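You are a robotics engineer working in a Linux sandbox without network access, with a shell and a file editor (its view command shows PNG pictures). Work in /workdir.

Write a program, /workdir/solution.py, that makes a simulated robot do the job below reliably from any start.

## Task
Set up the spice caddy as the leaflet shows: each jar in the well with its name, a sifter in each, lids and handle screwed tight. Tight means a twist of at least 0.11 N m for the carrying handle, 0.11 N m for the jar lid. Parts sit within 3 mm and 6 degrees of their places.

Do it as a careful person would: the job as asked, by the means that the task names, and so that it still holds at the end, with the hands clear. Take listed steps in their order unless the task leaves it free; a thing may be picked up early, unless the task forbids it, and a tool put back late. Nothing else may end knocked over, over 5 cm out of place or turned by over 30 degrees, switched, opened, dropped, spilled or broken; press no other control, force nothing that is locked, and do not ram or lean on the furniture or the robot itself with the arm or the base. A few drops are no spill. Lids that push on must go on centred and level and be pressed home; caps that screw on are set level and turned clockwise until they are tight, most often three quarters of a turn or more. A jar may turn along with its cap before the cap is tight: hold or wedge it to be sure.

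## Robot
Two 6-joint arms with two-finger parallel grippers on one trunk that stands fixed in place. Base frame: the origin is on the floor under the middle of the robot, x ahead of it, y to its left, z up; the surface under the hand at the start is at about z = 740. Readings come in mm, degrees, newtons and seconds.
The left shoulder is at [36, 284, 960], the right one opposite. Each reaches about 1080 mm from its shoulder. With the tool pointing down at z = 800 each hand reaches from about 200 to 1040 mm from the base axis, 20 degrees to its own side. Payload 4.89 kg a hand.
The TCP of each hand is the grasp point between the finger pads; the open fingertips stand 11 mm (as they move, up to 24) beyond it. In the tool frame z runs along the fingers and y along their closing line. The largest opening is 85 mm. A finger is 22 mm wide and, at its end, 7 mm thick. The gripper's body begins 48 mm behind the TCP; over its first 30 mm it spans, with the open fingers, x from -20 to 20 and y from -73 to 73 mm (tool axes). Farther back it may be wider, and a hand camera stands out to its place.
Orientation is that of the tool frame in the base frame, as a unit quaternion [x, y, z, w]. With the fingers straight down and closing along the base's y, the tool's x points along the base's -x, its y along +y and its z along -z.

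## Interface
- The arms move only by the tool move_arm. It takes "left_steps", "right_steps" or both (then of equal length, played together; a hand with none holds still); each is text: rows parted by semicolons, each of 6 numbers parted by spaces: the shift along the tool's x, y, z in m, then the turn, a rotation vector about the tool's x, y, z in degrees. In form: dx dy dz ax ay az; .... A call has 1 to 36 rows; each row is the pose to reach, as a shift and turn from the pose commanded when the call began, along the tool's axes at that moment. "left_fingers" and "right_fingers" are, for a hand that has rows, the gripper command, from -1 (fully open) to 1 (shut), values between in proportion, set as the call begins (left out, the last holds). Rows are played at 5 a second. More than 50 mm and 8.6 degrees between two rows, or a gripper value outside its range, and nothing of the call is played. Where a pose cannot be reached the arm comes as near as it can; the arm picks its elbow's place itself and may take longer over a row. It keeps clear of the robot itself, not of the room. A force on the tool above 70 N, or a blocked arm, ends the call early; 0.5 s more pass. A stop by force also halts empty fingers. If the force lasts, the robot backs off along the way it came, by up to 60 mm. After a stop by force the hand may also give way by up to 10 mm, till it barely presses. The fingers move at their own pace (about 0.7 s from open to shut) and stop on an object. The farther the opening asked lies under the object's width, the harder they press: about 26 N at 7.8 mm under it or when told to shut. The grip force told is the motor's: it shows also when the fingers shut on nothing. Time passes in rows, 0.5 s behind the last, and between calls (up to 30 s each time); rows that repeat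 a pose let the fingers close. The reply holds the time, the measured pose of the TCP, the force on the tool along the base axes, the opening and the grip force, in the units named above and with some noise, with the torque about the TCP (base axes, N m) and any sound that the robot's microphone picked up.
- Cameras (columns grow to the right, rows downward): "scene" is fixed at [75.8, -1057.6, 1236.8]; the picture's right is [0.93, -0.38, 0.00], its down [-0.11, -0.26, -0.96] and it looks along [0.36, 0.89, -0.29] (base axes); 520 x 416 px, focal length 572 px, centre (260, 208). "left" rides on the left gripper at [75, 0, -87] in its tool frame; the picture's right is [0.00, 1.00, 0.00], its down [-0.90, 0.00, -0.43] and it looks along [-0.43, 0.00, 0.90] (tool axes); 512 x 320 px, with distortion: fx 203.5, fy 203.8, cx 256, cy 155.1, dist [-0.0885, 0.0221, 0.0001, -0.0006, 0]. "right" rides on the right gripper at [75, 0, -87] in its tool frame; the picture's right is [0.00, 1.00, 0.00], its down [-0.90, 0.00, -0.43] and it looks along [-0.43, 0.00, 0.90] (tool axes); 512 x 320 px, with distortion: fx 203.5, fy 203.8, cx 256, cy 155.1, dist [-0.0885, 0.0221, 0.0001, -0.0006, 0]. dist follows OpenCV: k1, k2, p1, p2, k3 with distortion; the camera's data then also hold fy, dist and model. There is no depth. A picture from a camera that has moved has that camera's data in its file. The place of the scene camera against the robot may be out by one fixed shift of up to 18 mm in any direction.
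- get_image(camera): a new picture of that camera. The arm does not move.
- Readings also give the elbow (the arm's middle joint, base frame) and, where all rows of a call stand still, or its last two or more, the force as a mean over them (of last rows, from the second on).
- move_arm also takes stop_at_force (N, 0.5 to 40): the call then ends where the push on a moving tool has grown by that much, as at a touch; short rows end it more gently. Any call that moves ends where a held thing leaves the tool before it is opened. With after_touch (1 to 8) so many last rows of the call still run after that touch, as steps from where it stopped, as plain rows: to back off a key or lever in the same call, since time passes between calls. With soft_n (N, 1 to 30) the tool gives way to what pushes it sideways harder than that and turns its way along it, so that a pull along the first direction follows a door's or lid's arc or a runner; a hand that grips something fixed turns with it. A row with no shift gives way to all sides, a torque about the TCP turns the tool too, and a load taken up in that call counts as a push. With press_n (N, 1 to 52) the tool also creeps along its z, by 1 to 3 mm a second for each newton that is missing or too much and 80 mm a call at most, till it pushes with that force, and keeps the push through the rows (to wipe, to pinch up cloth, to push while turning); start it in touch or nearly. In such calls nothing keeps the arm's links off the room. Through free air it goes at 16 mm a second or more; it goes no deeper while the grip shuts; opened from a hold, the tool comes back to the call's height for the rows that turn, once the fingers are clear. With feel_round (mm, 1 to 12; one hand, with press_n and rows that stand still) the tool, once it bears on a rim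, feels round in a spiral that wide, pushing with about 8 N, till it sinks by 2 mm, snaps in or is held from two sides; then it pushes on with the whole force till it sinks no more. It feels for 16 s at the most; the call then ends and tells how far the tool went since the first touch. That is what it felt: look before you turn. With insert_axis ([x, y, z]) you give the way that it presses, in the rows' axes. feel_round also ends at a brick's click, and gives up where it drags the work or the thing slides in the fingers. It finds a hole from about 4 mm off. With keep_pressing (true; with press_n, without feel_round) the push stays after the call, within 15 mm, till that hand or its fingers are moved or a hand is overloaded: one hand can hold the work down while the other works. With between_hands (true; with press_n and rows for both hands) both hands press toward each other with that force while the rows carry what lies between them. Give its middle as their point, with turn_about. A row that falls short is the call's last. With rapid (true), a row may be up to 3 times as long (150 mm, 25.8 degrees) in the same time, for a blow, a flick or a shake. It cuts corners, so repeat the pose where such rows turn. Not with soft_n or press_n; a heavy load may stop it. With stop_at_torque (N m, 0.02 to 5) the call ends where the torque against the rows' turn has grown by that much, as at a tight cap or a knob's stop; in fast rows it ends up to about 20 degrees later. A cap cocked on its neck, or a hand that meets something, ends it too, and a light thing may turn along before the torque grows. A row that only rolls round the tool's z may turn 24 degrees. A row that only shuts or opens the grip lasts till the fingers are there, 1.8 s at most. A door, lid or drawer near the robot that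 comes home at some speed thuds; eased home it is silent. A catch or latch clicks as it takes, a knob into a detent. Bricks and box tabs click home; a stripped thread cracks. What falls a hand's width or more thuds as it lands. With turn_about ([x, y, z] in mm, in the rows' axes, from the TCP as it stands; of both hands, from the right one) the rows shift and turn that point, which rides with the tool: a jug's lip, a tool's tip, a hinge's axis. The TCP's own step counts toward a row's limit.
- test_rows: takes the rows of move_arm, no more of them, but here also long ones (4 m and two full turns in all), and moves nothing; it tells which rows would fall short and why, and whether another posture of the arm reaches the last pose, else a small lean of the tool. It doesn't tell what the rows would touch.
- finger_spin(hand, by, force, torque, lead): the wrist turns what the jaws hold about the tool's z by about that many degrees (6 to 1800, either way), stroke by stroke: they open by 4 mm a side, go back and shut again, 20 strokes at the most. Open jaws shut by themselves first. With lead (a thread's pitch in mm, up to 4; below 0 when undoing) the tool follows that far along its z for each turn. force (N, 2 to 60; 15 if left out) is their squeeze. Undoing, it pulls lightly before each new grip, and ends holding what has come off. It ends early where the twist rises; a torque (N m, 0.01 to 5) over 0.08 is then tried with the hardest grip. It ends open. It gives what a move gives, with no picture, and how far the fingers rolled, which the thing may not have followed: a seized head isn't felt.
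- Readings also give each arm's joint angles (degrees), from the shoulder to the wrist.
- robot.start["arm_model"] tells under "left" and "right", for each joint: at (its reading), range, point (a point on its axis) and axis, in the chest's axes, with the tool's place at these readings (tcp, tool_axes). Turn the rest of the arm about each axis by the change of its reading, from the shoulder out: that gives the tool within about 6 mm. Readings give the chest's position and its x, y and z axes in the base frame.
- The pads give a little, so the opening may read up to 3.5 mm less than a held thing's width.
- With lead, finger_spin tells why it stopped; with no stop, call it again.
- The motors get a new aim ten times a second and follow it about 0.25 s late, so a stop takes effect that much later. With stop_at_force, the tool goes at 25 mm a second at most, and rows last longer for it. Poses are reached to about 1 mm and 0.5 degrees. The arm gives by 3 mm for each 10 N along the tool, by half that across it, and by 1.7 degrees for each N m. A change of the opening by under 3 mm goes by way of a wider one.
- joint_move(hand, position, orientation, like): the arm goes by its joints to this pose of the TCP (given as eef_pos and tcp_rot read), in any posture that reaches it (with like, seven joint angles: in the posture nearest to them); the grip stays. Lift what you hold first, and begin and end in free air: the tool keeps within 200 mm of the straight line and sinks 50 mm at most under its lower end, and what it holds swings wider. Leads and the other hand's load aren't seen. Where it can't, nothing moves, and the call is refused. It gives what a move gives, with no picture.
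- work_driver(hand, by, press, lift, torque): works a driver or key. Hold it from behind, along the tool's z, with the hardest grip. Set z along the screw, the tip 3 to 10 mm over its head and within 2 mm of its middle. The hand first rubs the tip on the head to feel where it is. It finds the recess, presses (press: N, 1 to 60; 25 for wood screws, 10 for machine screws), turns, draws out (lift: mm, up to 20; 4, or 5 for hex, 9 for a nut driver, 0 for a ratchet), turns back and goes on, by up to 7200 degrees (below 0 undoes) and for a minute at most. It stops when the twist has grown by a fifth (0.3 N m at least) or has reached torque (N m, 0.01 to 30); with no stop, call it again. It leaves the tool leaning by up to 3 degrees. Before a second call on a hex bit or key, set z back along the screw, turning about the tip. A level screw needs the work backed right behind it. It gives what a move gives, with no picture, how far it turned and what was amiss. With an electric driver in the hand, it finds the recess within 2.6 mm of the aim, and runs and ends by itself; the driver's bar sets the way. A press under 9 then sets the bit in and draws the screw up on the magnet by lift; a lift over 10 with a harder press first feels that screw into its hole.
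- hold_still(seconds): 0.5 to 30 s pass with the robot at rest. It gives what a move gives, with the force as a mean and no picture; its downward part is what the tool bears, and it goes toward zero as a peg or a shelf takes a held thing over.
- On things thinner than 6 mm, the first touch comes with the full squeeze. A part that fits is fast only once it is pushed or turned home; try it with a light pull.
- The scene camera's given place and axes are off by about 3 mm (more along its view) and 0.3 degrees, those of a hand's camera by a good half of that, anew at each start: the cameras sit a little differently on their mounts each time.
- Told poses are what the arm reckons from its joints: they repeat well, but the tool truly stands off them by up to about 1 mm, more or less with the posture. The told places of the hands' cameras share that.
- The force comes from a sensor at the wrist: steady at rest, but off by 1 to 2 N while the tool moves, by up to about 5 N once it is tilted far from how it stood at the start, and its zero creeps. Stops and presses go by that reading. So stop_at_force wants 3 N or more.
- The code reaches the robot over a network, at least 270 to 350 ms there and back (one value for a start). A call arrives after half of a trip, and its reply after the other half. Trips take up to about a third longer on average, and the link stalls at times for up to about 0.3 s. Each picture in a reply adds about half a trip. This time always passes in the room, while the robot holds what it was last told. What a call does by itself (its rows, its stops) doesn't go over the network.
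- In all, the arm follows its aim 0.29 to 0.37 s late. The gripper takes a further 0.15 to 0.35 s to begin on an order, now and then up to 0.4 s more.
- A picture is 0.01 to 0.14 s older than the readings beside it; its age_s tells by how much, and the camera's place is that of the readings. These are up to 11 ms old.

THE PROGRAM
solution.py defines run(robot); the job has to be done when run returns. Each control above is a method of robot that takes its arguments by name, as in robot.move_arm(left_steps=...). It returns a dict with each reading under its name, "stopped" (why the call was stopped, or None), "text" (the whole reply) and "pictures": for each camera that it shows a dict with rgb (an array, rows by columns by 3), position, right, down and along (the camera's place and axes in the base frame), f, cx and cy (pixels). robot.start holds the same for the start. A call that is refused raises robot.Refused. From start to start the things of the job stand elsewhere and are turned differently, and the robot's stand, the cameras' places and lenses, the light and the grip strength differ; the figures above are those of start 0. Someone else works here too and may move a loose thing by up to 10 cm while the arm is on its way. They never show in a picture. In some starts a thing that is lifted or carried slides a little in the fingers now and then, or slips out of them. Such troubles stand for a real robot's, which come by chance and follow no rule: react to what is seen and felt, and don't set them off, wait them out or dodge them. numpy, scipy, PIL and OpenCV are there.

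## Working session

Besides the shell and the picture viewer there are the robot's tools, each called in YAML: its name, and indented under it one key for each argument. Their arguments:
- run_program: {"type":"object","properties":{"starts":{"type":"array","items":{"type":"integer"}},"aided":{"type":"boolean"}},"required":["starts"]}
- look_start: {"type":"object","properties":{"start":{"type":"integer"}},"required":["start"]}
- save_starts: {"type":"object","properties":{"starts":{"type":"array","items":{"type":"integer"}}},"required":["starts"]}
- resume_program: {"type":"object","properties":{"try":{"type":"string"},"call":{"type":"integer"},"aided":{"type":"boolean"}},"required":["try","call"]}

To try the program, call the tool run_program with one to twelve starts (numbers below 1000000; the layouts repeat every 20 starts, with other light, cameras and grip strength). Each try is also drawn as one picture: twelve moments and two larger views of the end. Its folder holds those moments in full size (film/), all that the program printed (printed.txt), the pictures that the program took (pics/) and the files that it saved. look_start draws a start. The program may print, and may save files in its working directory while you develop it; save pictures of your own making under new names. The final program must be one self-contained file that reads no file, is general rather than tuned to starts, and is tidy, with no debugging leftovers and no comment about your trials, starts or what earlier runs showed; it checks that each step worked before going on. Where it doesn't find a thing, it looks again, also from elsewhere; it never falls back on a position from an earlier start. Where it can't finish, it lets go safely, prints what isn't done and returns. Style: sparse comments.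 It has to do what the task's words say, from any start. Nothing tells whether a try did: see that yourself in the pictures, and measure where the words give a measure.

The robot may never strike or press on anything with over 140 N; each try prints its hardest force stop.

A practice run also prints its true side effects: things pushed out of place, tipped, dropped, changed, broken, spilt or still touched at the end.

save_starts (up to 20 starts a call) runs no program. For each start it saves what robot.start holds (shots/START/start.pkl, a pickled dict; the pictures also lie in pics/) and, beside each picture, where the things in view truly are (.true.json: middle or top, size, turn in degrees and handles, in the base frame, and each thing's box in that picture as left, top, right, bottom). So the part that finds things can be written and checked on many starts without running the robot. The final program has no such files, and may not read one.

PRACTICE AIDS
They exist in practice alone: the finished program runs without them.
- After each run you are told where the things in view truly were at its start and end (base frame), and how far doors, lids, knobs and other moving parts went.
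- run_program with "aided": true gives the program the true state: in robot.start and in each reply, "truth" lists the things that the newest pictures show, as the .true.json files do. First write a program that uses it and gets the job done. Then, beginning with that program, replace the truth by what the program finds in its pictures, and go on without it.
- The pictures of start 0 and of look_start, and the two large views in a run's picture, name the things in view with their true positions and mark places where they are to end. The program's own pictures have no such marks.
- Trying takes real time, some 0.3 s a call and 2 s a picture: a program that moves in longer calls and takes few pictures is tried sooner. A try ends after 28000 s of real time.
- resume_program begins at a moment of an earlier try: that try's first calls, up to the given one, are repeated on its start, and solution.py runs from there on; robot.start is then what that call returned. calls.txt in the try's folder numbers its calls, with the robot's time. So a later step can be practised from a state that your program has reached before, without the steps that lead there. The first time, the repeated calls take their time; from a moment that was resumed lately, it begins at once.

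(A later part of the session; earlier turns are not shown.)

```bash
cd /workdir; cat dev/p5_job.py
```

```text
from p4_arm import *  #D


# ---------------------------------------------------------------- the job

GRIP_DEPTH = {"handle": 28.0, "jar": 29.0, "sifter": 6.0, "lid": 17.0}
# Per kind: the height of its middle over the caddy's top when set down, the way it goes in,
# and by how much it may seem to stop short of that.
SET_HEIGHT = {"handle": 78.5, "jar": 25.0, "sifter": 76.0, "lid": 78.0}
WAY_IN = {"handle": 8.5, "jar": 25.0, "sifter": 6.0, "lid": 17.0}
SLACK = {"handle": 4.5, "jar": 8.0, "sifter": 3.0, "lid": 3.0}
PLAY = {"handle": 1.2, "jar": 0.7, "sifter": 0.7, "lid": 0.6}
AIM_OFFSET, AIM_SPREAD = (-0.5, 0.0), (1.0, 0.5)
PLAINLY_SEEN = {"handle": 0.38, "jar": 0.42, "sifter": 0.3, "lid": 0.5}
LAST_RESORT = 200.0
PITCH = {"handle": 1.0, "lid": 3.0}
THREAD_TURN = {"handle": 1080.0, "lid": 465.0}
TIGHTENING_TORQUE = 0.22
# Stops with the tool upright, where the straight way is not free: the share of that way, and a shift ahead.
DETOURS = ((0, 0), (1, 0), (0.5, 130), (0, 100), (1, 100), (0.5, -130))
SURVEYS = (((480, 310), (640, 310), (800, 310), (800, 100), (640, 100), (480, 100)),
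           ((420, 200), (570, 340), (720, 200), (850, 200), (720, 30), (560, 30)))


def backed(pose, distance):
    return shifted(pose, -distance * pose[:3, 2])


class Job:
    def __init__(self, robot):
        self.robot, self.world = robot, World()
        self.hands = [Hand(robot, name) for name in HANDS]
        self.holder = None
        self.in_work = None
        self.stand_checked = False

    def other(self, hand):
        return self.hands[hand is self.hands[0]]

    def nearer_hand(self, place):
        return min(self.hands, key=lambda hand: np.linalg.norm(hand.base - place))

    # ------------------------------------------------------------ getting about

    def rest_pose(self, hand):
        return pose_of((360, 370 * hand.side, 1200), DOWN)

    def park(self, hand):
        if np.linalg.norm(hand.pose[:3, 3] - self.rest_pose(hand)[:3, 3]) > 20:
            self.travel(hand, self.rest_pose(hand))
            hand.pose = hand.measured()

    def engage(self, hand):
        """Parks the other hand, and this one before it if it is in the way."""
        other = self.other(hand)
        if self.route(other, self.rest_pose(other)) is None:
            self.park(hand)
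        self.park(other)

    def move_both(self, goals):
        lines = [hand.line_to(hand.pose, goal) for hand, goal in zip(self.hands, goals)]
        count = max(map(len, lines)) + 1
        steps = {f"{hand.name}_steps": hand.text(hand.rows_to((poses + poses[-1:] * count)[:count]))
                 for hand, poses in zip(self.hands, lines)}
        reply = self.robot.move_arm(**steps)
        DEBUG['clock'] = reply['clock']  #D
        for hand in self.hands:
            hand.reply = reply
            hand.pose = hand.measured()
        for hand in self.hands:
            hand.check_held()

    def surroundings(self, hand, but=(), other_at=None):
        """What a hand has to keep clear of: things that it may come close to, and things that it should not."""
        world, other = self.world, self.other(hand)
        ground = [box((-2000, 2000), (-2000, 2000), (0, TABLE_Z)), *world.board.hull()]
        other_at = self.rest_pose(other) if other_at is None else other_at
        return ground, world.hulls(but) + world.leaflet, world.walls[:2] + other.solids(other_at)

    @staticmethod
    def clearance(hand, pose, widths, surroundings, load=np.zeros((0, 3))):
        ground, things, large = surroundings
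        skin = np.vstack([hand.skin(pose, width) for width in widths])
        loaded = np.vstack([skin, apply(pose, load)])
        return min(4 * gap_to(ground, skin), gap_to(things, loaded), gap_to(large, loaded[::3]) - 10,
                   gap_to(ground + things + large, *hand.links(pose)))

    def route(self, hand, goal, opening=None):
        """A way up, across and down, high enough to pass over every loose thing wherever it may stand."""
        world, start, goal = self.world, hand.pose, hand.eased(goal)
        load = apply(hand.grip, hand.held.shape.skin) if hand.held else np.zeros((0, 3))
        widths = [max(hand.width, opening or 0)]
        surroundings = self.surroundings(hand, other_at=self.other(hand).pose)
        wanted = min([self.clearance(hand, pose, widths, surroundings, load) - 2 for pose in (start, goal)] + [25])
        lowest, options = min(start[2, 3], goal[2, 3]), []
        if np.linalg.norm((goal - start)[:2, 3]) > 40:
            tallest = max([2 * part.top for part in world.parts if part.seat is None and part is not hand.held] + [50])
            below = max(-(np.vstack([load, gripper_skin(0)]) @ pose[2, :3]).min() for pose in (start, goal))
            lowest = max(lowest, BOARD_Z + tallest + 20 + below)
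        for detour, rise in [*(([], rise) for rise in range(0, 300, 20)), *itertools.product(zip(DETOURS), range(0, 300, 70))]:
            a, b = (hand.eased(shifted(pose, UP * max(lowest + rise - pose[2, 3], 0))) for pose in (start, goal))
            via = [hand.posed((a + along * (b - a))[:3, 3] + (ahead, 0, 0), -UP, hand.roll_of(b if along > 0.5 else a))
                   for along, ahead in detour]
            if not all(map(hand.reaches, via)):
                continue
            clear = min(self.clearance(hand, pose, widths, surroundings, load)
                        for ends in zip([a, *via], [*via, b]) for pose in hand.line_to(*ends, 30))
            options.append((clear, [a] * int(a[2, 3] > start[2, 3] + 1) + via + [b] * int(b[2, 3] > goal[2, 3] + 1) + [goal]))
            if clear >= wanted:
                break
        clear, stops = max(options, key=first)
        return stops if clear >= min(wanted, 6) else None

    def can_get_to(self, hand, approach, goal, opening=None):
        stops = self.route(hand, approach, opening)
        return stops is not None and hand.can_follow(*stops, backed(goal, -4))

    def travel(self, hand, goal, opening=None):
        stops = self.route(hand, goal, opening)
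        if stops is None:
            raise Problem(f"the {hand.name} hand has no free way")
        hand.move(*stops, opening=opening, settle=2)

    # ------------------------------------------------------------ looking

    def survey(self, route):
        """Looks over the whole table with both cameras."""
        pictures = []
        for number, (x, y) in enumerate(route):
            goals = [hand.eased(pose_of((x, y - 440 * i, 1070), turn((0, 10 * (x < 700), 0)) @ DOWN))
                     for i, hand in enumerate(self.hands)]
            if number == 0 and self.world.limits is None:
                self.move_both([shifted(hand.pose, UP * max(1070 - hand.pose[2, 3], 0)) for hand in self.hands])
            elif number == 0:
                for hand in self.hands:
                    self.engage(hand)
            self.move_both(goals)
            pictures.append([hand.picture() for hand in self.hands])
        views = []
        for hand, own in zip(self.hands, zip(*pictures)):
            hand.camera = hand.camera or calibrate(own)
            views += [hand.view_of(picture) for picture in own]
        return views

    def find(self, wanted):
        """Surveys the table. Tells whether any of the wanted things was seen."""
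        world = self.world
        for route in SURVEYS:
            views = self.survey(route)
            if world.limits is None:
                world.find_furniture(views)
            world.find_board(views)
            for part in world.parts:
                if part.seat is None:
                    part.pose = None
            if world.find_caddy(views):
                world.find_parts(views, but=[hand.held for hand in self.hands])
                note('found', [(p.name, p.centre.round().astype(int).tolist(), round(p.tilt)) for p in world.known() if p.seat is None], 'missing', [p.name for p in world.parts if p.pose is None])  #D
                if any(thing.pose is not None for thing in wanted):
                    return True
        if world.caddy.pose is None:
            raise Problem("the caddy was not found")
        return False

    def find_part(self, choices):
        """Finds one of the parts: on the table, or else on or against some other thing."""
        if self.find(choices):
            return
        world, searched = self.world, []
        loose = [thing.centre for thing in world.known(but=[world.caddy]) if thing.seat is None]
        for place in [*apply(world.caddy.pose, grid((-80, 80), [0], [0])), *loose]:
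            if all(np.linalg.norm(place - earlier) > 100 for earlier in searched):
                searched.append(place)
                if self.inspect(choices[0], place):
                    return
        raise Problem(f"the {choices[0].name} was not found")

    def look(self, hand):
        view = hand.look()
        self.world.forget_moved(view)
        return view

    def look_about(self, hand, place):
        """Three views of a place's neighbourhood."""
        views = []
        for dx, dy in ((-60, 0), (20, 70), (20, -70)):
            spot = np.clip(place[:2] + (dx, dy), (400, self.world.limits[0, 1]), (860, self.world.limits[1, 1] - 230))
            spots = np.linspace(spot, (500, 300 * hand.side), 40)
            poses = (hand.eased(pose_of((*spot, 1100 if hand.held else 1030), DOWN)) for spot in spots)
            self.travel(hand, next(filter(hand.reaches, poses)), None if hand.held else 85)
            views.append(hand.look())
        return views

    def inspect(self, part, place):
        """Looks closely for a part near a place; it may also have dropped into a seat. Tells whether it was found."""
        world, hand = self.world, self.nearer_hand(place)
        self.engage(hand)
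        views = self.look_about(hand, place)
        if np.linalg.norm((place - world.caddy.centre)[:2]) < 190 and (world.track_caddy(*views) or world.find_caddy(views)):
            for seat in (self.seat_for(part, jar) for jar in world.jars):
                vacant = all(other.kind != part.kind for other in world.stack_at(seat[0, 3]))
                if vacant and sum(self.sits(part, seat, view, PLAINLY_SEEN[part.kind]) for view in views) >= 2:
                    part.pose = world.caddy.pose @ seat
                    return True
        world.locate(part, views, place)
        if part.pose is not None: self.compare(part, part.pose, 'inspect')  #D
        return part.pose is not None

    def dump(self, problem):  #D
        import pickle  #D
        note('SETBACK', problem); w = self.world  #D
        pickle.dump(dict(parts=[(p.pose, p.seat) for p in w.parts], caddy=w.caddy.pose, board=w.board.pose, limits=w.limits, solids=[[(s.pose, s.half) for s in g] for g in (w.walls, w.leaflet)], hands=[(h.pose, h.width, h.held and w.parts.index(h.held), h.grip) for h in self.hands]), open('state%d.pkl' % DEBUG['clock'], 'wb'))  #D
    def compare(self, thing, pose, tag):  #D
        names = {'handle': 'carrying handle', 'lid': 'jar lid', 'sifter': 'sifter insert', 'caddy': 'spice caddy'}  #D
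        true = [t for t in DEBUG['truth'] or [] if t['name'] == names.get(thing.name, thing.name)]  #D
        if true:  #D
            c = pose[:3, 3] - pose[:3, 2] * 11.5 * (thing.kind == 'caddy')  #D
            t = min(true, key=lambda t: np.linalg.norm(c - t['centre']))  #D
            note('  TRUE', tag, thing.name, t['centre'], 'err', c - t['centre'], 'tilt %.1f/%d' % (angle_between(pose[:3, 2], UP), t['tilt']), 'yaw %.1f/%d' % (bearing(pose[:3, 0]), t['yaw']))  #D

    # ------------------------------------------------------------ picking up

    @staticmethod
    def grips(part, pose):
        """Poses of the tool from which a part that lies so may be taken, each with a cost."""
        tip, tilt = tip_depth(2 * part.radius), angle_between(pose[:3, 2], UP)
        top = pose_of(UP * (part.top - GRIP_DEPTH[part.kind] + tip), DOWN)
        around = range(0, 360, 90 if part.kind == "jar" else 15)
        level = bearing(np.cross(UP, pose[:3, 2]) @ pose[:3, :3])
        level -= wrap(level, 90) * (part.kind == "jar")
        spots = {"jar": (2, -30), "handle": (60,), "lid": (0,), "sifter": (3,)}[part.kind]
        depths = {"jar": (10, 7), "handle": (15, 9)}.get(part.kind, (11,) if 60 <= tilt < 120 else (7, 3, 1.5))
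        leans = (25,) if tilt < 8 else (15, 0) if tilt < 60 else (45, 35, 55, 0, -25, -45) if tilt <= 172 else (45, 35, 55, 0)
        lowest = apply(pose, part.shape.skin)[:, 2].min() + 1.5
        found = [(pose @ pose_of(rotation=turn(UP * angle)) @ top, 0) for angle in around if tilt < 8]
        for hinge, flip in itertools.product([level] if 8 <= tilt <= 172 else around, (-90, 90)):
            spin = turn(UP * (hinge + flip))
            if 8 <= tilt < 60:
                found += [(pose @ pose_of(rotation=turn(UP * off) @ spin) @ top, abs(off) / 5)
                          for off in (0, -20, 20, -45, 45) if off == 0 or part.kind != "jar"]
            for lean, height in itertools.product(leans, spots):
                if height != spots[0] and tilt - lean < 80:
                    continue
                spot = apply(pose, UP * height)
                rotation = pose[:3, :3] @ turn(heading(hinge) * (lean - tilt)) @ spin @ DOWN
                corner = rotation @ (np.clip(-20 * rotation[2, 0], -11, 11), 0, tip)
                cost = 25 + abs(lean - 45) / 5 + 80 * (tilt - lean > 60) - 10 * rotation[2, 0] + (spots[0] - height) / 2
                cost += LAST_RESORT * (tilt < 8) + 70 * (tilt - lean > 150)
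                # The pads' lowest corner comes that deep under the spot.
                found += [(pose_of(spot - UP * depth - corner, rotation), cost - depth / 2)
                          for depth in {min(spot[2] - lowest, depth) for depth in depths}]
        return found

    def grip_options(self, hand, part, pose):
        """The grips for which there is room: cost, tool pose and opening."""
        width, surroundings, options = 2 * part.radius, self.surroundings(hand, but=[part]), []
        for goal, cost in self.grips(part, pose):
            if options and cost > LAST_RESORT or not (hand.reaches(goal) and hand.reaches(backed(goal, 45))):
                continue
            cost += abs(hand.roll_of(goal)) / 25 + max(-hand.side * (pose[1, 3] - self.world.caddy.centre[1]), 0) / 8
            for spare in (26, 12):
                clear = self.clearance(hand, goal, (width, width + spare), surroundings)
                if clear > 1:
                    clear = min(clear, *(self.clearance(hand, backed(goal, d), [width + spare], surroundings) for d in (40, 80)))
                if clear > 1:
                    options.append((cost - 2 * min(clear, 18) - spare, goal, width + spare))
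                if clear > 11:
                    break
        return options

    def plan_pick(self, part):
        """The best hand, tool pose and opening for a part; after failures, others."""
        options = sorted(((*option, hand) for hand in self.hands for option in self.grip_options(hand, part, part.pose)), key=first)
< truncated lines 274-526 >
...       break
        else:
            raise Problem(f"the {part.name} does not go in")
        self.release(hand)
        part.seat = seat
        hand.move(hand.eased(shifted(hand.pose, world.caddy.axis * (GRIP_DEPTH[part.kind] + 50))), settle=2, step=30)
        view = hand.look()
        world.track_caddy(view)
        if not self.sits(part, seat, view):
            part.seat = None
            raise Problem(f"the {part.name} does not sit in its place")

    def fit_in(self, choices, jar=None):
        """Takes one of the parts to its place, standing it up first if it lies."""
        for _ in range(6):
            loose = [part for part in choices if part.seat is None]
            if all(part.pose is None for part in loose):
                self.find_part(loose)
            if self.in_work not in loose or self.in_work.pose is None:
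                self.in_work = min((part for part in loose if part.pose is not None), key=self.awkwardness)
            hand = self.pick(self.in_work)
            if angle_between(hand.grip[:3, 2], -UP) < 5:
                return self.insert(hand, jar)
            self.put_aside(hand)
        raise Problem(f"the {self.in_work.name} does not stay upright")

    def awkwardness(self, part):
        room = gap_to(self.world.hulls(but=[part]), apply(part.pose, part.shape.skin))
        on_caddy = (np.abs(apply(inverse(self.world.caddy.pose), part.centre)[:2]) < (165, 45)).all()
        return part.tilt / 10 - min(room, 30) + part.failures * 20 - 500 * on_caddy

    # ------------------------------------------------------------ screwing

    def turning_pose(self, hand, part, roll):
        height = part.top - GRIP_DEPTH[part.kind] + tip_depth(2 * part.radius)
        return hand.posed(part.centre + part.axis * height, -part.axis, roll)

    def free_rolls(self, hand, part, surroundings):
        """The widest span of the last joint in which the hand is clear at a seated part."""
        rolls = np.arange(-165, 166, 5)
        poses = [self.turning_pose(hand, part, roll) for roll in rolls]
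        free = [hand.reaches(pose) and self.clearance(hand, pose, [2 * part.radius + 10], surroundings) > 3 for pose in poses]
        spans = [[roll for roll, _ in run] for is_free, run in itertools.groupby(zip(rolls, free), key=second) if is_free]
        outward = part.centre - self.world.caddy.centre
        return max(spans, default=[], key=lambda span: len(span) + 4 * (
            self.turning_pose(hand, part, np.mean(span))[:2, 0] @ outward[:2] > 0))

    def plan_hold(self, parts):
        """The hand that turns the parts, and a pose in which the other presses on the caddy's far end."""
        world, options = self.world, []
        for turner in self.hands:
            holder = self.other(turner)
            poses = [self.turning_pose(turner, part, 0) for part in parts]
            if not all(turner.reaches(pose) for pose in poses):
                continue
            sweep = [cylinder(80, -180, 0), cylinder(105, -200, -75)]
            busy = [solid.placed(pose) for pose in poses for solid in sweep]
            busy += [solid for pose in poses for d in (0, 80) for solid in turner.solids(backed(pose, d))]
            for end in (-1, 1):
                if any(part.seat[0, 3] * end > 20 for part in parts):
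                    continue
                stack = world.stack_at(126 * end)
                spot = (126 * end, 0, max(thing.seat[2, 3] + thing.top for thing in stack)) if stack else (155 * end, 0, 0)
                spot = apply(world.caddy.pose, spot)
                ground, things, _ = self.surroundings(holder, but=[world.caddy, *stack])
                for angle, lean in itertools.product(range(0, 360, 30), (25, 40)):
                    rotation = turn(UP * angle) @ turn((0, lean, 0)) @ DOWN
                    pose = pose_of(spot - rotation @ (-8, 0, tip_depth(0) - 0.5), rotation)
                    if holder.reaches(pose) and holder.reaches(shifted(pose, UP * 150)):
                        clear = self.clearance(holder, pose, [0], (ground, things, world.walls[:2] + busy))
                        options.append((abs(holder.roll_of(pose)) / 30 + lean / 10 - min(clear, 35), clear, turner, pose))
        if not options or min(options, key=first)[1] < 0:
            raise Problem("the caddy cannot be held")
        note('plan_hold', 'clear %.1f' % min(options, key=first)[1], min(options, key=first)[2].name, 'turns')  #D
        return min(options, key=first)[2:]

    def hold_caddy(self, parts):
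        """Presses the caddy down with one hand. Returns the other."""
        caddy = self.world.caddy
        turner, pose = self.plan_hold(parts)
        holder, relative = self.other(turner), inverse(caddy.pose) @ pose
        self.engage(holder)
        self.hover(holder, lambda: shifted(caddy.pose @ relative, UP * 50), 0)
        pose = caddy.pose @ relative
        holder.move(shifted(pose, UP * 8), settle=1, step=25)
        self.holder = holder
        if not holder.feel(shifted(pose, UP * -16), 6.0, 3.0):
            raise Problem("the caddy was not felt under the fingers")
        holder.call(np.zeros((6, 6)), press_n=15, keep_pressing=True, insert_axis=[float(v) for v in -holder.pose[2, :3]])
        return turner

    def let_go_of_caddy(self):
        holder, self.holder = self.holder, None
        if holder:
            turner = self.other(holder)
            if self.route(turner, self.rest_pose(turner)):
                self.park(turner)
            holder.pose = holder.measured()
            holder.move(shifted(holder.pose, UP * 16), step=3)
            holder.move(backed(shifted(holder.pose, UP * 20), 40))

    def stroke(self, hand, part, span, angle, **options):
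        """Grips a seated part, turns it by up to that angle and lets go. Tells whether the twist stopped it."""
        opening = 2 * part.radius + 10
        angle = float(np.clip(angle, span[0] - span[-1], span[-1] - span[0]))
        roll = hand.roll_of(hand.pose)
        back = roll - np.clip(roll, span[0] + max(angle, 0), span[-1] + min(angle, 0))
        if abs(back) > 1:
            hand.roll(back)
        hand.close_on(part, opening)
        angle, stopped = hand.roll(angle, pitch=PITCH[part.kind], **options)
        part.turned += angle
        note('  turned %.0f' % part.turned, stopped)  #D
        hand.set_fingers(opening)
        return stopped

    def reach_round(self, hand, part, roll, opening):
        """Brings the open fingers down round a seated part."""
        self.hover(hand, lambda: backed(self.turning_pose(hand, part, roll), GRIP_DEPTH[part.kind] + 45), opening)
        goal = self.turning_pose(hand, part, roll)
        hand.move(backed(goal, GRIP_DEPTH[part.kind] + 5))
        if hand.feel(goal, 6.0) > 2.5:
            raise Problem(f"the fingers met something beside the {part.name}")

    def screw(self, hand, part):
        """Turns fast along most of the thread, then slowly until the twist is reached twice at one angle."""
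        world, full = self.world, THREAD_TURN[part.kind]

        def free_span():
            span = self.free_rolls(hand, part, self.surroundings(hand, world.stack_at(part.seat[0, 3]), self.other(hand).pose))
            if len(span) < 6:
                raise Problem(f"there is no room to turn the {part.name}")
            return span

        span = free_span()
        across = [roll for roll in span if abs(self.turning_pose(hand, part, roll)[:3, 0] @ world.caddy.pose[:3, 1]) > 0.95]
        entry = min(across, key=abs) if across else np.mean(span)
        self.reach_round(hand, part, entry, 2 * part.radius + 10)
        span = free_span()
        note('screw', part.name, hand.name, span[0], span[-1])  #D
        stopped, stops = False, [-np.inf]
        while not stopped and part.turned < full - 35:
            stopped = self.stroke(hand, part, span, full - 30 - part.turned, step=16, stop_at_torque=0.13)
        while part.turned < full + 200 and (len(stops) < 2 or stops[-1] - stops[-2] > 15):
            if self.stroke(hand, part, span, 50 if len(stops) < 2 else 24, step=1.5, stop_at_torque=TIGHTENING_TORQUE):
                stops.append(part.turned)
        part.tight = full - 150 < part.turned < full + 200
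        while not part.tight and part.turned > -60:
            self.stroke(hand, part, span, -70 - part.turned, step=16)
        part.seat[2, 3] = SET_HEIGHT[part.kind] - part.tight * PITCH[part.kind] * full / 360
        if abs(entry - hand.roll_of(hand.pose)) > 1:
            hand.roll(hand.roll_of(hand.pose) - entry)
        hand.move(hand.eased(backed(hand.pose, GRIP_DEPTH[part.kind] + 45)), settle=2, step=30)
        view = hand.look()
        world.track_caddy(view)
        self.compare(world.caddy, world.caddy.pose, 'screwed')  #D
        self.sits(part, part.seat, view)  #D
        if not part.tight:
            part.seat, part.turned = None, 0.0
            raise Problem(f"the {part.name} did not run down its thread")

    def tighten(self, parts):
        turner = self.hold_caddy(parts)
        for part in parts:
            self.in_work = part
            self.screw(turner, part)
        self.let_go_of_caddy()

    def steady_caddy(self):
        """Lifts the caddy a little way by its handle if it stands where it could tip over."""
        self.stand_checked = True
        world, handle, place = self.world, self.world.handle, self.world.steady_place()
        if place is None:
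            return
        note('steady', place[:3, 3] - world.caddy.centre, bearing(place[:3, 0]) - bearing(world.caddy.pose[:3, 0]))  #D
        hand, opening = self.nearer_hand(handle.centre), 2 * handle.radius + 16
        roll = max(range(-90, 91, 10), key=lambda roll: abs(self.turning_pose(hand, handle, roll)[:3, 0] @ place[:3, 1]))
        self.engage(hand)
        self.reach_round(hand, handle, roll, opening)
        hand.close_on(handle, opening)
        goal = place @ inverse(world.caddy.pose) @ hand.pose
        try:
            hand.move(shifted(hand.pose, UP * 18), shifted(goal, UP * 18), step=8)
            hand.feel(shifted(goal, UP * -2), 6.0, 3.0)
            world.set_caddy(place)
        finally:
            hand.set_fingers(opening)
        self.hover(hand, lambda: backed(self.turning_pose(hand, handle, roll), GRIP_DEPTH["handle"] + 45))

    # ------------------------------------------------------------ the steps

    def recover(self):
        """Brings the hands clear and empty after a step went wrong."""
        for hand in self.hands:
            if hand is not self.holder and hand.pose[2, 3] < 1000:
                hand.pose = hand.measured()
                ways = [hand.eased(backed(shifted(hand.pose, UP * rise), 50 - rise)) for rise in (0, 25, 50)]
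                ways.append(shifted(hand.pose, 60 * unit((self.rest_pose(hand) - hand.pose)[:3, 3])))
                hand.move(next(filter(hand.can_follow, ways), ways[-1]), step=20)
        self.let_go_of_caddy()
        for hand in self.hands:
            if hand.held:
                self.put_aside(hand)

    def look_again(self):
        """Finds out what became of the part in work. After several failures it is left to a new survey."""
        part, self.in_work = self.in_work, None
        if part and not part.turned:
            place, part.fell_at = part.fell_at if part.pose is None else part.centre, None
            part.seat, part.failures = None, part.failures + 1
            if place is None or part.failures % 3 == 0:
                part.pose = None
            else:
                self.inspect(part, place)

    def open_steps(self):
        """What is still to do, in the leaflet's order: words, method and its arguments."""
        world = self.world

        def on(jar, kind):
            return [part for part in world.stack_at(WELLS[jar.spice]) if part.kind == kind]

        if world.handle.seat is None:
            yield "set the handle on its stud", self.fit_in, [world.handle]
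        if not world.handle.tight:
            yield "tighten the handle", self.tighten, [world.handle]
        if world.handle.tight and not self.stand_checked:
            yield "stand the caddy firmly", self.steady_caddy
        inner_first = sorted(world.jars, key=lambda jar: abs(WELLS[jar.spice]))
        for jar in inner_first:
            if jar.seat is None:
                yield f"put the {jar.name} in its well", self.fit_in, [jar], jar
        for jar in inner_first:
            if not on(jar, "sifter"):
                yield f"put a sifter in the {jar.name}", self.fit_in, world.sifters, jar
        for pair in (world.jars[1::-1], world.jars[2:]):
            for jar in pair:
                if not on(jar, "lid"):
                    yield f"set a lid on the {jar.name}", self.fit_in, world.lids, jar
            for jar in pair:
                if not any(lid.tight for lid in on(jar, "lid")):
                    loose = [lid for each in pair for lid in on(each, "lid") if not lid.tight]
                    yield f"tighten the lid of the {jar.name}", self.tighten, loose

    def work(self):
        setbacks, upset = collections.Counter(), False
        while step := next(self.open_steps(), None):
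            words, method, *arguments = step
            note('STEP', words)  #D
            try:
                if upset:
                    self.recover()
                    self.look_again()
                    upset = False
                    continue
                method(*arguments)
                self.in_work = None
            except (Problem, self.robot.Refused) as problem:
                print(f"Setback: {problem}.")
                self.dump(problem)  #D
                upset = True
                setbacks[words] += 1
                if setbacks[words] >= 7 or DEBUG['clock'] > 2200: return  #D
                if setbacks[words] >= 10:
                    return

    def set_down_here(self, hand):
        """Lets go of a part for which no better spot was found, on whatever is under it."""
        if hand.held:
            hand.feel(shifted(hand.pose, UP * (TABLE_Z - hand.pose[2, 3])))
            self.release(hand)
            hand.move(backed(hand.pose, 70), step=25)

    def withdraw(self):
        for method, *arguments in ((self.recover,), *itertools.product((self.set_down_here, self.engage), self.hands)):
            try:
                method(*arguments)
            except (Problem, self.robot.Refused) as problem:
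                print(f"Setback: {problem}.")
                self.dump(problem)  #D


def run(robot):
    DEBUG['on'] = True  #D
    import atexit, pickle  #D
    job = Job(robot)
    try: job.work(); job.withdraw()  #D
    finally: pickle.dump(DEBUG['shots'], open('shots.pkl', 'wb')); job.work = job.withdraw = lambda: 0  #D
    job.work()
    job.withdraw()
    left = [step[0] for step in job.open_steps()]
    print(f"Not done: {'; '.join(left)}." if left else "The spice caddy is set up.")
```

```bash
cd /workdir; sed -n 268,530p dev/p5_job.py
```

```text
                    break
        return options

    def plan_pick(self, part):
        """The best hand, tool pose and opening for a part; after failures, others."""
        options = sorted(((*option, hand) for hand in self.hands for option in self.grip_options(hand, part, part.pose)), key=first)
        skipped = 2 * max(part.failures - 1, 0) % max(len(options), 1)
        for _, goal, opening, hand in (options[skipped:] + options[:skipped])[:40]:
            self.engage(hand)
            if self.can_get_to(hand, backed(goal, 50 + GRIP_DEPTH[part.kind]), goal, opening):
                note('plan_pick', part.name, hand.name, '%.0f' % _, opening, 'tilt %.0f' % part.tilt)  #D
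                return hand, goal, opening
        self.make_room(part)
        raise Problem(f"the {part.name} could not be reached")

    def make_room(self, part):
        """Puts the loose neighbour aside that stands closest to the part in work."""
        world, skin = self.world, apply(part.pose, part.shape.skin)
        neighbours = [(gap_to(other.hull(), skin), other) for other in world.known(but=[world.caddy, part]) if other.seat is None]
        gap, neighbour = min(neighbours, key=first, default=(np.inf, None))
        if part is self.in_work and gap < 55:
            self.put_aside(self.pick(neighbour))

    def pick(self, part):
        world = self.world
        for _ in range(6):
            hand, planned, opening = self.plan_pick(part)
            self.engage(hand)
            self.travel(hand, backed(planned, 50 + GRIP_DEPTH[part.kind]), opening)
            view = hand.look()
            if not world.track(part, [view]):
                if not self.inspect(part, part.centre):
                    raise Problem(f"the {part.name} is not where it was")
                continue
            self.compare(part, part.pose, 'pick')  #D
            goal = min(map(first, self.grips(part, part.pose)), key=lambda pose: mismatch(pose, planned))
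            if mismatch(goal, planned) < 12 and not world.proves_upside_down(part, view):
                break
        else:
            raise Problem(f"the {part.name} does not stay in one place")
        hand.move(backed(goal, 16 + GRIP_DEPTH[part.kind]))
        if hand.feel(goal, 6.0) > 2.5:
            raise Problem(f"the fingers met something on the way to the {part.name}")
        hand.close_on(part, opening)
        hand.held, hand.grip, part.pose = part, self.squared(inverse(hand.pose) @ part.pose), None
        hand.move(shifted(hand.pose, UP * 5), hand.eased(shifted(backed(hand.pose, 15), UP * 30)), step=20)
        return hand

    @staticmethod
    def squared(grip):
        """The pose in which the closing fingers leave a part: in their middle and square to them."""
        axis = unit(grip[:3, 2] * (1, 0, 1))
        return pose_of(grip[:3, 3] * (1, 0, 1), np.stack([np.cross((0, 1, 0), axis), (0, 1, 0), axis], 1))

    def measure_grip(self, hand, view):
        """Fits the held part's pose between the fingers, where it may have slid. Tells whether that worked."""
        part, bare, expected, axes = hand.held, copy.copy(view), view.tool @ hand.grip, view.tool[:3, :3]
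        bare.blockers = view.blockers[:-len(part.shape.hull)]
        from_above = angle_between(hand.grip[:3, 2], -UP) < 22
        if part.kind == "sifter" and from_above:
            found = [(*fit_holes(shifted(expected, -slide * UP), bare), slide) for slide in (0, 2, 4)]
            pose, darkness, _ = min(found, key=lambda each: np.linalg.norm((each[0] - expected)[:2, 3]) + 0.4 * each[2])
            if darkness < 0.6:
                starts = [pose_of(expected[:3, 3], turn(axes[:, 1] * swing) @ expected[:3, :3]) for swing in range(-24, 25, 6)]
                pose, darkness = max((fit_holes(start, bare, 8) for start in starts), key=second)
            seen = darkness > 0.35
            results = [darkness]  #D
        else:
            kept = fit(part.shape, expected, [bare], (2, 0.2, 0.5, 0.2, 3 if part.top > 20 else 0.3, 0.2), axes=axes)
            starts = [shifted(view.tool @ pose_of(rotation=turn((0, swing, 0))) @ hand.grip, -slide * UP)
                      for slide in (-3, 0, 3, 6, 9) for swing in ((0,) if part.kind == "handle" else (0, -5, 5))]
            moved = max((fit(part.shape, start, [bare], (3, 0.2, 3, 0.2, 4, 0.2), axes=axes) for start in starts), key=second)
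            pose, agree, _ = moved if moved[1] > kept[1] + 0.04 else kept
            seen = agree > 0.25
            results = [kept[1], moved[1]]  #D
            if part.kind == "handle" and from_above:
                pose, contrast = fit_collar(pose, bare)
                seen = seen and contrast > 0.1
                results.append(contrast)  #D
        d = inverse(view.tool) @ pose  #D
        note('grip', part.name, d[:3, 3] - hand.grip[:3, 3], turn_vector(d[:3, :3] @ hand.grip[:3, :3].T), ['%.2f' % r for r in results])  #D
        self.compare(part, pose, 'held')  #D
        if seen:
            hand.grip = inverse(view.tool) @ pose
        return seen

    # ------------------------------------------------------------ putting down

    def release(self, hand, spare=12):
        part, hand.held = hand.held, None
        part.pose = hand.pose @ hand.grip
        hand.set_fingers(2 * part.radius + spare)

    def free_place(self, hand, tilt):
        """A pose with that tilt in which the held part can be put on the table, and taken up again."""
        world, part, surroundings = self.world, hand.held, self.surroundings(hand)
        spots = grid(np.arange(420, 860, 20), np.arange(world.limits[0, 1] + 150, world.limits[1, 1] - 200, 20), [BOARD_Z + 15])
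        room = np.min([solid.distance(spots) for solid in surroundings[1]], 0)
        cost = np.linalg.norm((spots - hand.pose[:3, 3])[:, :2], axis=1) - 5 * np.minimum(room, 95)
        usable = (room > 55) & (np.abs(world.past_board(spots) - 10) > 55)
        swing = np.degrees(np.arctan2(hand.grip[0, 2], -hand.grip[2, 2]))
        rotation = DOWN @ turn((0, swing - np.copysign(tilt, swing), 0)) @ hand.grip[:3, :3]
        load, options = apply(hand.grip, part.shape.skin), []
        for spot in spots[usable][np.argsort(cost[usable])][:240:3]:
            for spin in (turn(UP * angle) for angle in range(0, 360, 20)):
                place = pose_of(world.settled(part, spin @ rotation, spot[None])[0], spin @ rotation)
                goal = place @ inverse(hand.grip)
                if goal[2, 2] < -0.4 and hand.reaches(goal) and hand.reaches(shifted(backed(goal, 70), UP * 100)):
                    clear = self.clearance(hand, shifted(goal, UP * 8), [2 * part.radius + 24], surroundings, load)
                    again = [0] if clear < 8 or tilt % 180 == 0 else map(first, self.grip_options(hand, part, place))
                    if clear >= 8 and min(again, default=np.inf) < 15:
                        options.append((mismatch(goal, hand.pose) / 20 - min(clear, 25), place))
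            if len(options) > 8:
                break
        goals = ((place, place @ inverse(hand.grip)) for _, place in sorted(options, key=first))
        return next((place for place, goal in goals if self.can_get_to(hand, shifted(goal, UP * 35), goal)), None)

    def put_aside(self, hand):
        """Stands the held part upright on a free spot; if the grip does not allow that, lays it on its side."""
        part = hand.held
        hand.move(hand.pose, settle=1)
        self.measure_grip(hand, self.look(hand))
        places = (self.free_place(hand, tilt) for tilt in {"sifter": (0, 80, 92, 180), "lid": (0, 90, 180)}.get(part.kind, (0, 90)))
        place = next((place for place in places if place is not None), None)
        if place is None:
            raise Problem(f"there is no free spot for the {part.name}")
        self.travel(hand, shifted(place @ inverse(hand.grip), UP * 35))
        measured = self.measure_grip(hand, self.look(hand))
        goal = place @ inverse(hand.grip)
        hand.move(shifted(goal, UP * (16 if measured else 34)))
        left = hand.feel(shifted(goal, UP * -5), 4.0, 2.5)
        note('put_aside', part.name, place[:3, 3], place[:3, 2], 'left %.1f' % left)  #D
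        self.release(hand, 24)
        part.pose = place
        hand.move(backed(hand.pose, 70), step=25)

    @staticmethod
    def seat_for(part, jar):
        if part.kind == "handle":
            return pose_of(UP * SET_HEIGHT["handle"])
        return pose_of((WELLS[jar.spice], 0, SET_HEIGHT[part.kind]))

    def plan_place(self, hand, seat):
        """The seat, turned so that the hand is clear there and its camera sees the caddy."""
        world, part = self.world, hand.held
        surroundings, options = self.surroundings(hand, world.stack_at(seat[0, 3])), []
        for angle in range(0, 360, 90 if part.kind == "jar" else 10):
            spun = seat @ pose_of(rotation=turn(UP * angle))
            goal = world.caddy.pose @ spun @ inverse(hand.grip)
            if hand.reaches(goal) and hand.reaches(backed(goal, 60)):
                clear = min(self.clearance(hand, backed(goal, d), [2 * part.radius + 12], surroundings)
                            for d in (12 * (part.kind == "jar"), 20, 40, 70))
                towards_camera = goal[:3, 0] @ world.caddy.pose[:3, :3]
                blind = abs(towards_camera[0]) + 2 * max(-towards_camera[0] * np.sign(seat[0, 3]), 0)
                options.append((abs(hand.roll_of(goal)) / 40 + 6 * blind - 3 * min(clear, 12), clear, spun))
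        if not options or min(options, key=first)[1] < 1:
            raise Problem(f"the place of the {part.name} cannot be reached")
        note('plan_place', part.name, 'clear %.1f' % min(options, key=first)[1])  #D
        return min(options, key=first)[2]

    def find_caddy_again(self, hand):
        if not self.world.find_caddy(self.look_about(hand, self.world.caddy.centre)):
            if not self.find([self.world.caddy]):
                raise Problem("the caddy was not found")
            self.engage(hand)

    def hover(self, hand, plan, opening=None):
        """Brings the hand to a pose that is planned from the caddy's, and measures the caddy from there."""
        world = self.world
        for _ in range(4):
            goal, before = plan(), world.caddy.pose
            self.travel(hand, goal, opening)
            view = self.look(hand)
            if not world.track_caddy(view):
                self.find_caddy_again(hand)
            elif mismatch(world.caddy.pose, before) < 12:
                self.compare(world.caddy, world.caddy.pose, 'hover')  #D
                return view
        raise Problem("the caddy could not be measured")

    def sits(self, part, seat, view, least_agreement=0.3):
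        """Whether the view shows a part at its seat."""
        caddy = self.world.caddy
        expected = caddy.pose @ seat
        if part.kind == "sifter":
            pose, agree = fit_holes(expected, view)
        else:
            others = self.world.hulls(but=self.world.stack_at(seat[0, 3]))
            pose, agree, _ = fit(part.shape, expected, [view], (1, 1, 1.5, 0.3, 0.3, 1), others, caddy.pose[:3, :3])
        d = inverse(caddy.pose) @ pose  #D
        note('seated', part.name, d[:3, 3] - seat[:3, 3], turn_vector(d[:3, :3] @ seat[:3, :3].T), '%.2f' % agree)  #D
        self.compare(part, pose, 'seated')  #D
        return agree > least_agreement and np.linalg.norm((pose - expected)[:3, 3]) < 4

    def aim_at_sifter(self, seat, view):
        """Shifts a lid's seat to the sifter as it is seen, since a jar has play in its well."""
        world = self.world
        sifter = next(part for part in world.stack_at(seat[0, 3]) if part.kind == "sifter")
        pose, darkness = fit_holes(sifter.pose, view)
        note('aim', pose[:3, 3] - sifter.centre, '%.2f' % darkness)  #D
        self.compare(sifter, pose, 'aim')  #D
        if darkness < 0.17:
            sifter.seat = sifter.pose = None
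            raise Problem("a jar has lost its sifter")
        return shifted(seat, (pose[:3, 3] - sifter.centre) @ world.caddy.pose[:3, :3])

    def touch_down(self, hand, aim, seat):
        """Lowers the held part until it touches. Returns how far it stays over its seat."""
        world, resting = self.world, self.world.caddy.pose
        short = hand.feel(shifted(aim, -6 * world.caddy.axis), 4.0, 3.0) - 6
        # A caddy that rests on the board's edge tips under the touch.
        if short < SLACK[hand.held.kind] and world.caddy.tilt > 1.2 and world.track_caddy(hand.look()):
            note('rocked', '%.1f' % short, '%.1f' % ((resting - world.caddy.pose) @ seat)[2, 3])  #D
            short += max(((resting - world.caddy.pose) @ seat)[2, 3] - 1, 0)
            world.set_caddy(resting)
        return short

    def lower_into(self, hand, seat):
        """Tries the likeliest spots for the held part, one after another. Tells whether it went in."""
        kind, axis = hand.held.kind, self.world.caddy.axis
        goal, above = self.world.caddy.pose @ seat @ inverse(hand.grip), axis * (WAY_IN[kind] + 6)
        offsets = grid(np.arange(-4.4, 3.5, 0.2), np.arange(-2.6, 2.7, 0.2), [0])
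        belief = (1 + np.square((offsets[:, :2] - AIM_OFFSET) / AIM_SPREAD).sum(1) / 4) ** -3
        apart = np.linalg.norm(offsets[:, None] - offsets, axis=2)
        enters = 1 / (1 + (apart / PLAY[kind]) ** 6)
        way = shifted(goal, above + 14 * axis)
        for _ in range(12):
            best = (enters @ belief).argmax()
            aim = goal @ pose_of(offsets[best])
            hand.move(way, shifted(aim, above), settle=1, step=25)
            short, way = self.touch_down(hand, aim, seat), shifted(aim, above)
            note('insert', hand.held.name, offsets[best], 'short %.1f' % short)  #D
            if short < -5:
                break
            if short < SLACK[kind]:
                return True
            belief *= 1 - 0.98 * enters[best]
            if kind == "lid":
                passes_sifter = 1 / (1 + (apart[best] / 1.6) ** 6)
                belief *= 0.2 + (passes_sifter if short < 11 else 1 - passes_sifter)
        hand.move(shifted(way, 20 * axis), step=20)
        return False

    def insert(self, hand, jar):
        world, part = self.world, hand.held
        lookout = UP * (WAY_IN[part.kind] + {"handle": 25, "jar": 25, "sifter": 45, "lid": 78}[part.kind])

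        def above_seat():
            return world.caddy.pose @ shifted(self.plan_place(hand, self.seat_for(part, jar)), lookout) @ inverse(hand.grip)

        for _ in range(2):
            view = self.hover(hand, above_seat)
            if not self.measure_grip(hand, view) or angle_between(hand.grip[:3, 2], -UP) > 7:
                raise Problem(f"the {part.name} does not sit well in the fingers")
            seat = self.plan_place(hand, self.seat_for(part, jar))
            if part.kind == "lid":
                seat = self.aim_at_sifter(seat, view)
            if self.lower_into(hand, seat):
                break
        else:
            raise Problem(f"the {part.name} does not go in")
        self.release(hand)
        part.seat = seat
```

```bash
cd /workdir; cat dev/p4_arm.py; cat runs/022_start58/printed.txt | head -30
```

```text
from p3_world import *  #D


# ---------------------------------------------------------------- arms

ROLL_LIMIT = 168.0
REACH = 805.0


@functools.lru_cache(None)
def gripper_skin(width):
    solids = gripper_solids(width) + [box((40, 100), (-23, 23), (-118, -80))]
    return np.vstack([solid.surface(7 if solid.pose[2, 3] > -25 else 14) for solid in solids])


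def gap_to(solids, points, radii=0.0):
    """The least distance of points, or of balls about them, from the solids."""
    middle = points.mean(0)
    size = (np.linalg.norm(points - middle, axis=1) + radii).max()
    near = [solid for solid in solids if solid.distance(middle[None])[0] < size + 60]
    return min([(solid.distance(points) - radii).min() for solid in near] + [60.0])


class Hand:
    def __init__(self, robot, name):
        self.robot, self.name, self.side = robot, name, 1 if name == "left" else -1
        self.reply = robot.start
        self.base = np.add(robot.start["chest position"], robot.start["arm_model"][name]["point"][0])
        self.offset = np.zeros(3)
        self.pose = self.measured()
        self.camera = ()
        self.held, self.grip = None, None

    def reading(self, name):
        return np.asarray(self.reply[f"{self.name}_{name}"], float)

    @property
    def width(self):
        return float(np.clip(self.reading("grip_width"), 0, 85))

    def measured(self):
        return pose_of(self.reading("eef_pos") + self.offset, Rotation.from_quat(self.reading("tcp_rot")).as_matrix())

    def wrist(self, position, pointing):
        """The wrist's middle, the normal of the arm's plane and the axis of the last joint but one."""
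        middle = position - 242 * pointing
        out = middle - self.base
        normal = heading(90 + bearing(out) + self.side * np.degrees(np.arcsin(134 / max(np.hypot(*out[:2]), 135))))
        return middle, normal, unit(np.cross(pointing, normal))

    def roll_of(self, pose):
        """The last joint's angle, counterclockwise as seen from behind the tool."""
        axis = self.wrist(pose[:3, 3], pose[:3, 2])[2]
        return np.degrees(np.arctan2(-pose[:3, 1] @ axis, -pose[:3, 0] @ axis))

    def posed(self, position, pointing, roll):
        x = -turn(-pointing * roll) @ self.wrist(position, pointing)[2]
        return pose_of(position, np.stack([x, np.cross(pointing, x), pointing], 1))

    def stretch(self, pose):
        middle, normal, axis = self.wrist(pose[:3, 3], pose[:3, 2])
        return middle - 100 * axis + 134 * self.side * normal - self.base

    @staticmethod
    def upper_arm(stretch):
        along = np.clip((425 ** 2 - 392 ** 2 + stretch @ stretch) / (2 * np.linalg.norm(stretch)), 0, 425)
        return unit(stretch) * along + unit(UP - unit(stretch) * unit(stretch)[2]) * np.sqrt(425 ** 2 - along ** 2)

    def reaches(self, pose):
        stretch, normal = self.stretch(pose), self.wrist(pose[:3, 3], pose[:3, 2])[1]
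        outward, forearm = np.cross(normal, UP), stretch - self.upper_arm(stretch)
        bend = np.arctan2(pose[:3, 2] @ outward, -pose[2, 2]) - np.arctan2(forearm @ outward, -forearm[2])
        return (200 < np.linalg.norm(stretch) < REACH and stretch @ outward > 100 and np.degrees(bend) < 70
                and abs(self.roll_of(pose)) <= ROLL_LIMIT and abs(pose[:3, 2] @ normal) < 0.88)

    def eased(self, pose):
        """The pose, leaning outward if it is too far away."""
        position, pointing = pose[:3, 3], pose[:3, 2]
        normal = self.wrist(position, pointing)[1]
        leaning = (self.posed(position, turn(-normal * lean) @ pointing, self.roll_of(pose)) for lean in range(0, 40, 3))
        return next((each for each in leaning if np.linalg.norm(self.stretch(each)) < REACH), pose)

    def links(self, pose):
        """Balls that hold the wrist and the forearm: middles and radii."""
        middle, _, axis = self.wrist(pose[:3, 3], pose[:3, 2])
        stretch = self.stretch(pose)
        joints = [middle + 60 * pose[:3, 2], middle, middle - 100 * axis, self.base + stretch,
                  self.base + self.upper_arm(stretch)]
        between = np.vstack([np.linspace(a, b, count)[:-1] for a, b, count in zip(joints, joints[1:], (2, 4, 4, 10))])
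        return np.vstack([between, joints[1:]]), np.r_[np.full(len(between), 46.0), 66, 66, 66, 80]

    def skin(self, pose, width):
        return apply(pose, gripper_skin(round(width)))

    def solids(self, pose):
        balls = [Solid(pose_of(middle), (radius,) * 3, True) for middle, radius in zip(*self.links(pose))]
        parts = gripper_solids(round(self.width)) + [box((40, 100), (-23, 23), (-118, -80))]
        return balls + [solid.placed(pose) for solid in parts]

    def call(self, rows, opening=None, **options):
        """Plays rows of shifts and turns. Tells whether they were stopped."""
        options[f"{self.name}_steps"] = self.text(rows)
        if opening is not None:
            options[f"{self.name}_fingers"] = float(np.clip(1 - opening / 42.5, -1, 1))
        self.reply = self.robot.move_arm(**options)
        DEBUG['clock'] = self.reply['clock']  #D
        extra = [l for l in self.reply['text'].split('\n') if not l.startswith(('clock', 'chest', 'left_', 'right_')) and 'joints allow' not in l]  #D
        if extra or len(options) > 1: note('   ', self.name, [k for k in options if 'steps' not in k], self.reading('eef_pos'), 'F', self.reading('wrist_force'), 'Tz %.3f' % self.reading('wrist_torque')[2], 'w', self.width, self.reading('grasp_force'), extra)  #D
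        return bool(self.reply["stopped"]) or "out of reach" in self.reply["text"]

    @staticmethod
    def text(rows):
        return "; ".join(" ".join(f"{value:.6f}" for value in np.r_[row[:3] / 1000, row[3:]]) for row in rows)

    def line_to(self, start, goal, step=45.0):
        """Poses along a straight line, with the last joint kept inside its range."""
        ends = [np.r_[pose[:3, 3], pose[:3, 2], self.roll_of(pose)] for pose in (start, goal)]
        for count in itertools.count(max(int(np.ceil(np.linalg.norm(ends[1][:3] - ends[0][:3]) / step)), 1)):
            poses = [self.posed(p[:3], unit(p[3:6]), p[6]) for p in np.linspace(*ends, count + 1)]
            if all(np.trace(a[:3, :3].T @ b[:3, :3]) > 1 + 2 * np.cos(np.radians(8.3)) for a, b in zip(poses, poses[1:])):
                return poses[1:]

    def rows_to(self, poses):
        """Rows for as many of the poses as one call takes."""
        steps = [inverse(self.pose) @ pose for pose in poses[:36]]
        rows = (np.r_[step[:3, 3], turn_vector(step)] for step in steps)
        return list(itertools.takewhile(lambda row: np.linalg.norm(row[3:]) < 165, rows))

    def path(self, goals, step=45.0):
        return [pose for a, b in zip((self.pose, *goals), goals) for pose in self.line_to(a, b, step)]

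    def can_follow(self, *goals):
        """Asks the robot whether the arm gets along a way."""
        poses, rows = self.path(goals), [np.zeros(6)]
        for index in np.unique(np.linspace(0, len(poses) - 1, 30).astype(int)):
            step = inverse(self.pose) @ poses[index]
            turns = [turn_vector(step) - full * unit(turn_vector(step)) for full in (0, 360)]
            rows.append(np.r_[step[:3, 3], min(turns, key=lambda vector: np.linalg.norm(vector - rows[-1][3:]))])
        text = self.robot.test_rows(**{f"{self.name}_steps": self.text(rows[1:])})["text"]
        if "fall short" in text: note('  TEST', goals[-1][:3, 3], goals[-1][:3, 2], text[:150])  #D
        return "fall short" not in text

    def check_held(self):
        if self.held and self.width < 2 * self.held.radius - 8:
            part, self.held = self.held, None
            part.fell_at = self.pose[:3, 3]
            raise Problem(f"the {part.name} slipped out of the fingers")

    def move(self, *goals, opening=None, settle=0, step=45.0):
        poses = self.path(goals, step)
        poses += poses[-1:] * settle
        while poses:
            rows = self.rows_to(poses)
            stopped = self.call(rows, opening)
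            self.pose = self.measured() if stopped else poses[len(rows) - 1]
            poses, opening = poses[len(rows):], None
            self.check_held()
            if stopped:
                raise Problem(f"the {self.name} arm was stopped ({self.reply['stopped'] or 'out of reach'})")

    def feel(self, goal, force=5.0, step=5.0):
        """Goes straight to the goal or until it touches. Returns the way that is left."""
        start = self.pose
        poses = self.line_to(start, goal, max(step, np.linalg.norm(goal[:3, 3] - start[:3, 3]) / 35))
        left = 0.0
        way = unit(goal[:3, 3] - start[:3, 3])
        if self.call(self.rows_to(poses), stop_at_force=force):
            left = max((goal[:3, 3] - self.measured()[:3, 3]) @ way, 0.01)
        self.pose = shifted(goal, -left * way)
        self.check_held()
        return left

    def roll(self, angle, step=23.0, pitch=0.0, **options):
        """Rolls clockwise about the tool's axis. Returns the angle made and whether it was stopped."""
        count = int(np.ceil(abs(angle) / step))
        rows = np.linspace(0, 1, count + 1)[1:, None] * (0, 0, pitch * angle / 360, 0, 0, angle)
        stopped = self.call(rows, **options)
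        if stopped:
            angle = self.roll_of(self.pose) - self.roll_of(self.measured())
        self.pose = self.pose @ pose_of(UP * pitch * angle / 360, turn(UP * angle))
        return angle, stopped

    def set_fingers(self, opening):
        self.call(np.zeros((1, 6)), opening)

    def close_on(self, part, opening):
        self.set_fingers(0)
        if not -4.5 < self.width - 2 * part.radius < 2.5:
            self.set_fingers(opening)
            raise Problem(f"the {part.name} was not gripped squarely")

    def picture(self):
        reply = self.robot.get_image(camera=self.name)
        DEBUG['truth'] = reply.get('truth')  #D
        DEBUG['shots'].append(dict(reply['pictures'][self.name], hand=self.name, width=self.width, truth=reply.get('truth'), tag='', held=self.held and self.held.name, grip=self.grip))  #D
        note('pic', len(DEBUG['shots']) - 1, self.name)  #D
        return reply["pictures"][self.name]

    def view_of(self, picture):
        view = View(picture, self.width, *self.camera)
        if self.held:
            view.blockers += [solid.placed(view.tool @ self.grip) for solid in self.held.shape.hull]
        return view

    def look(self):
        """Takes a picture at rest, whose camera place also tells the hand's pose."""
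        view = self.view_of(self.picture())
        self.pose, self.offset = view.tool, view.tool[:3, 3] - self.reading("eef_pos")
        return view
Setback: the garlic jar slipped out of the fingers.
Setback: the place of the paprika jar cannot be reached.
Setback: the place of the paprika jar cannot be reached.
Setback: the place of the paprika jar cannot be reached.
Setback: the paprika jar does not stay upright.
Setback: the place of the paprika jar cannot be reached.
Setback: the place of the paprika jar cannot be reached.
Setback: the place of the paprika jar cannot be reached.
Not done: put the paprika jar in its well; put a sifter in the garlic jar; put a sifter in the chives jar; put a sifter in the pepper jar; put a sifter in the paprika jar; set a lid on the garlic jar; set a lid on the pepper jar; tighten the lid of the garlic jar; tighten the lid of the pepper jar; set a lid on the chives jar; set a lid on the paprika jar; tighten the lid of the chives jar; tighten the lid of the paprika jar.
```

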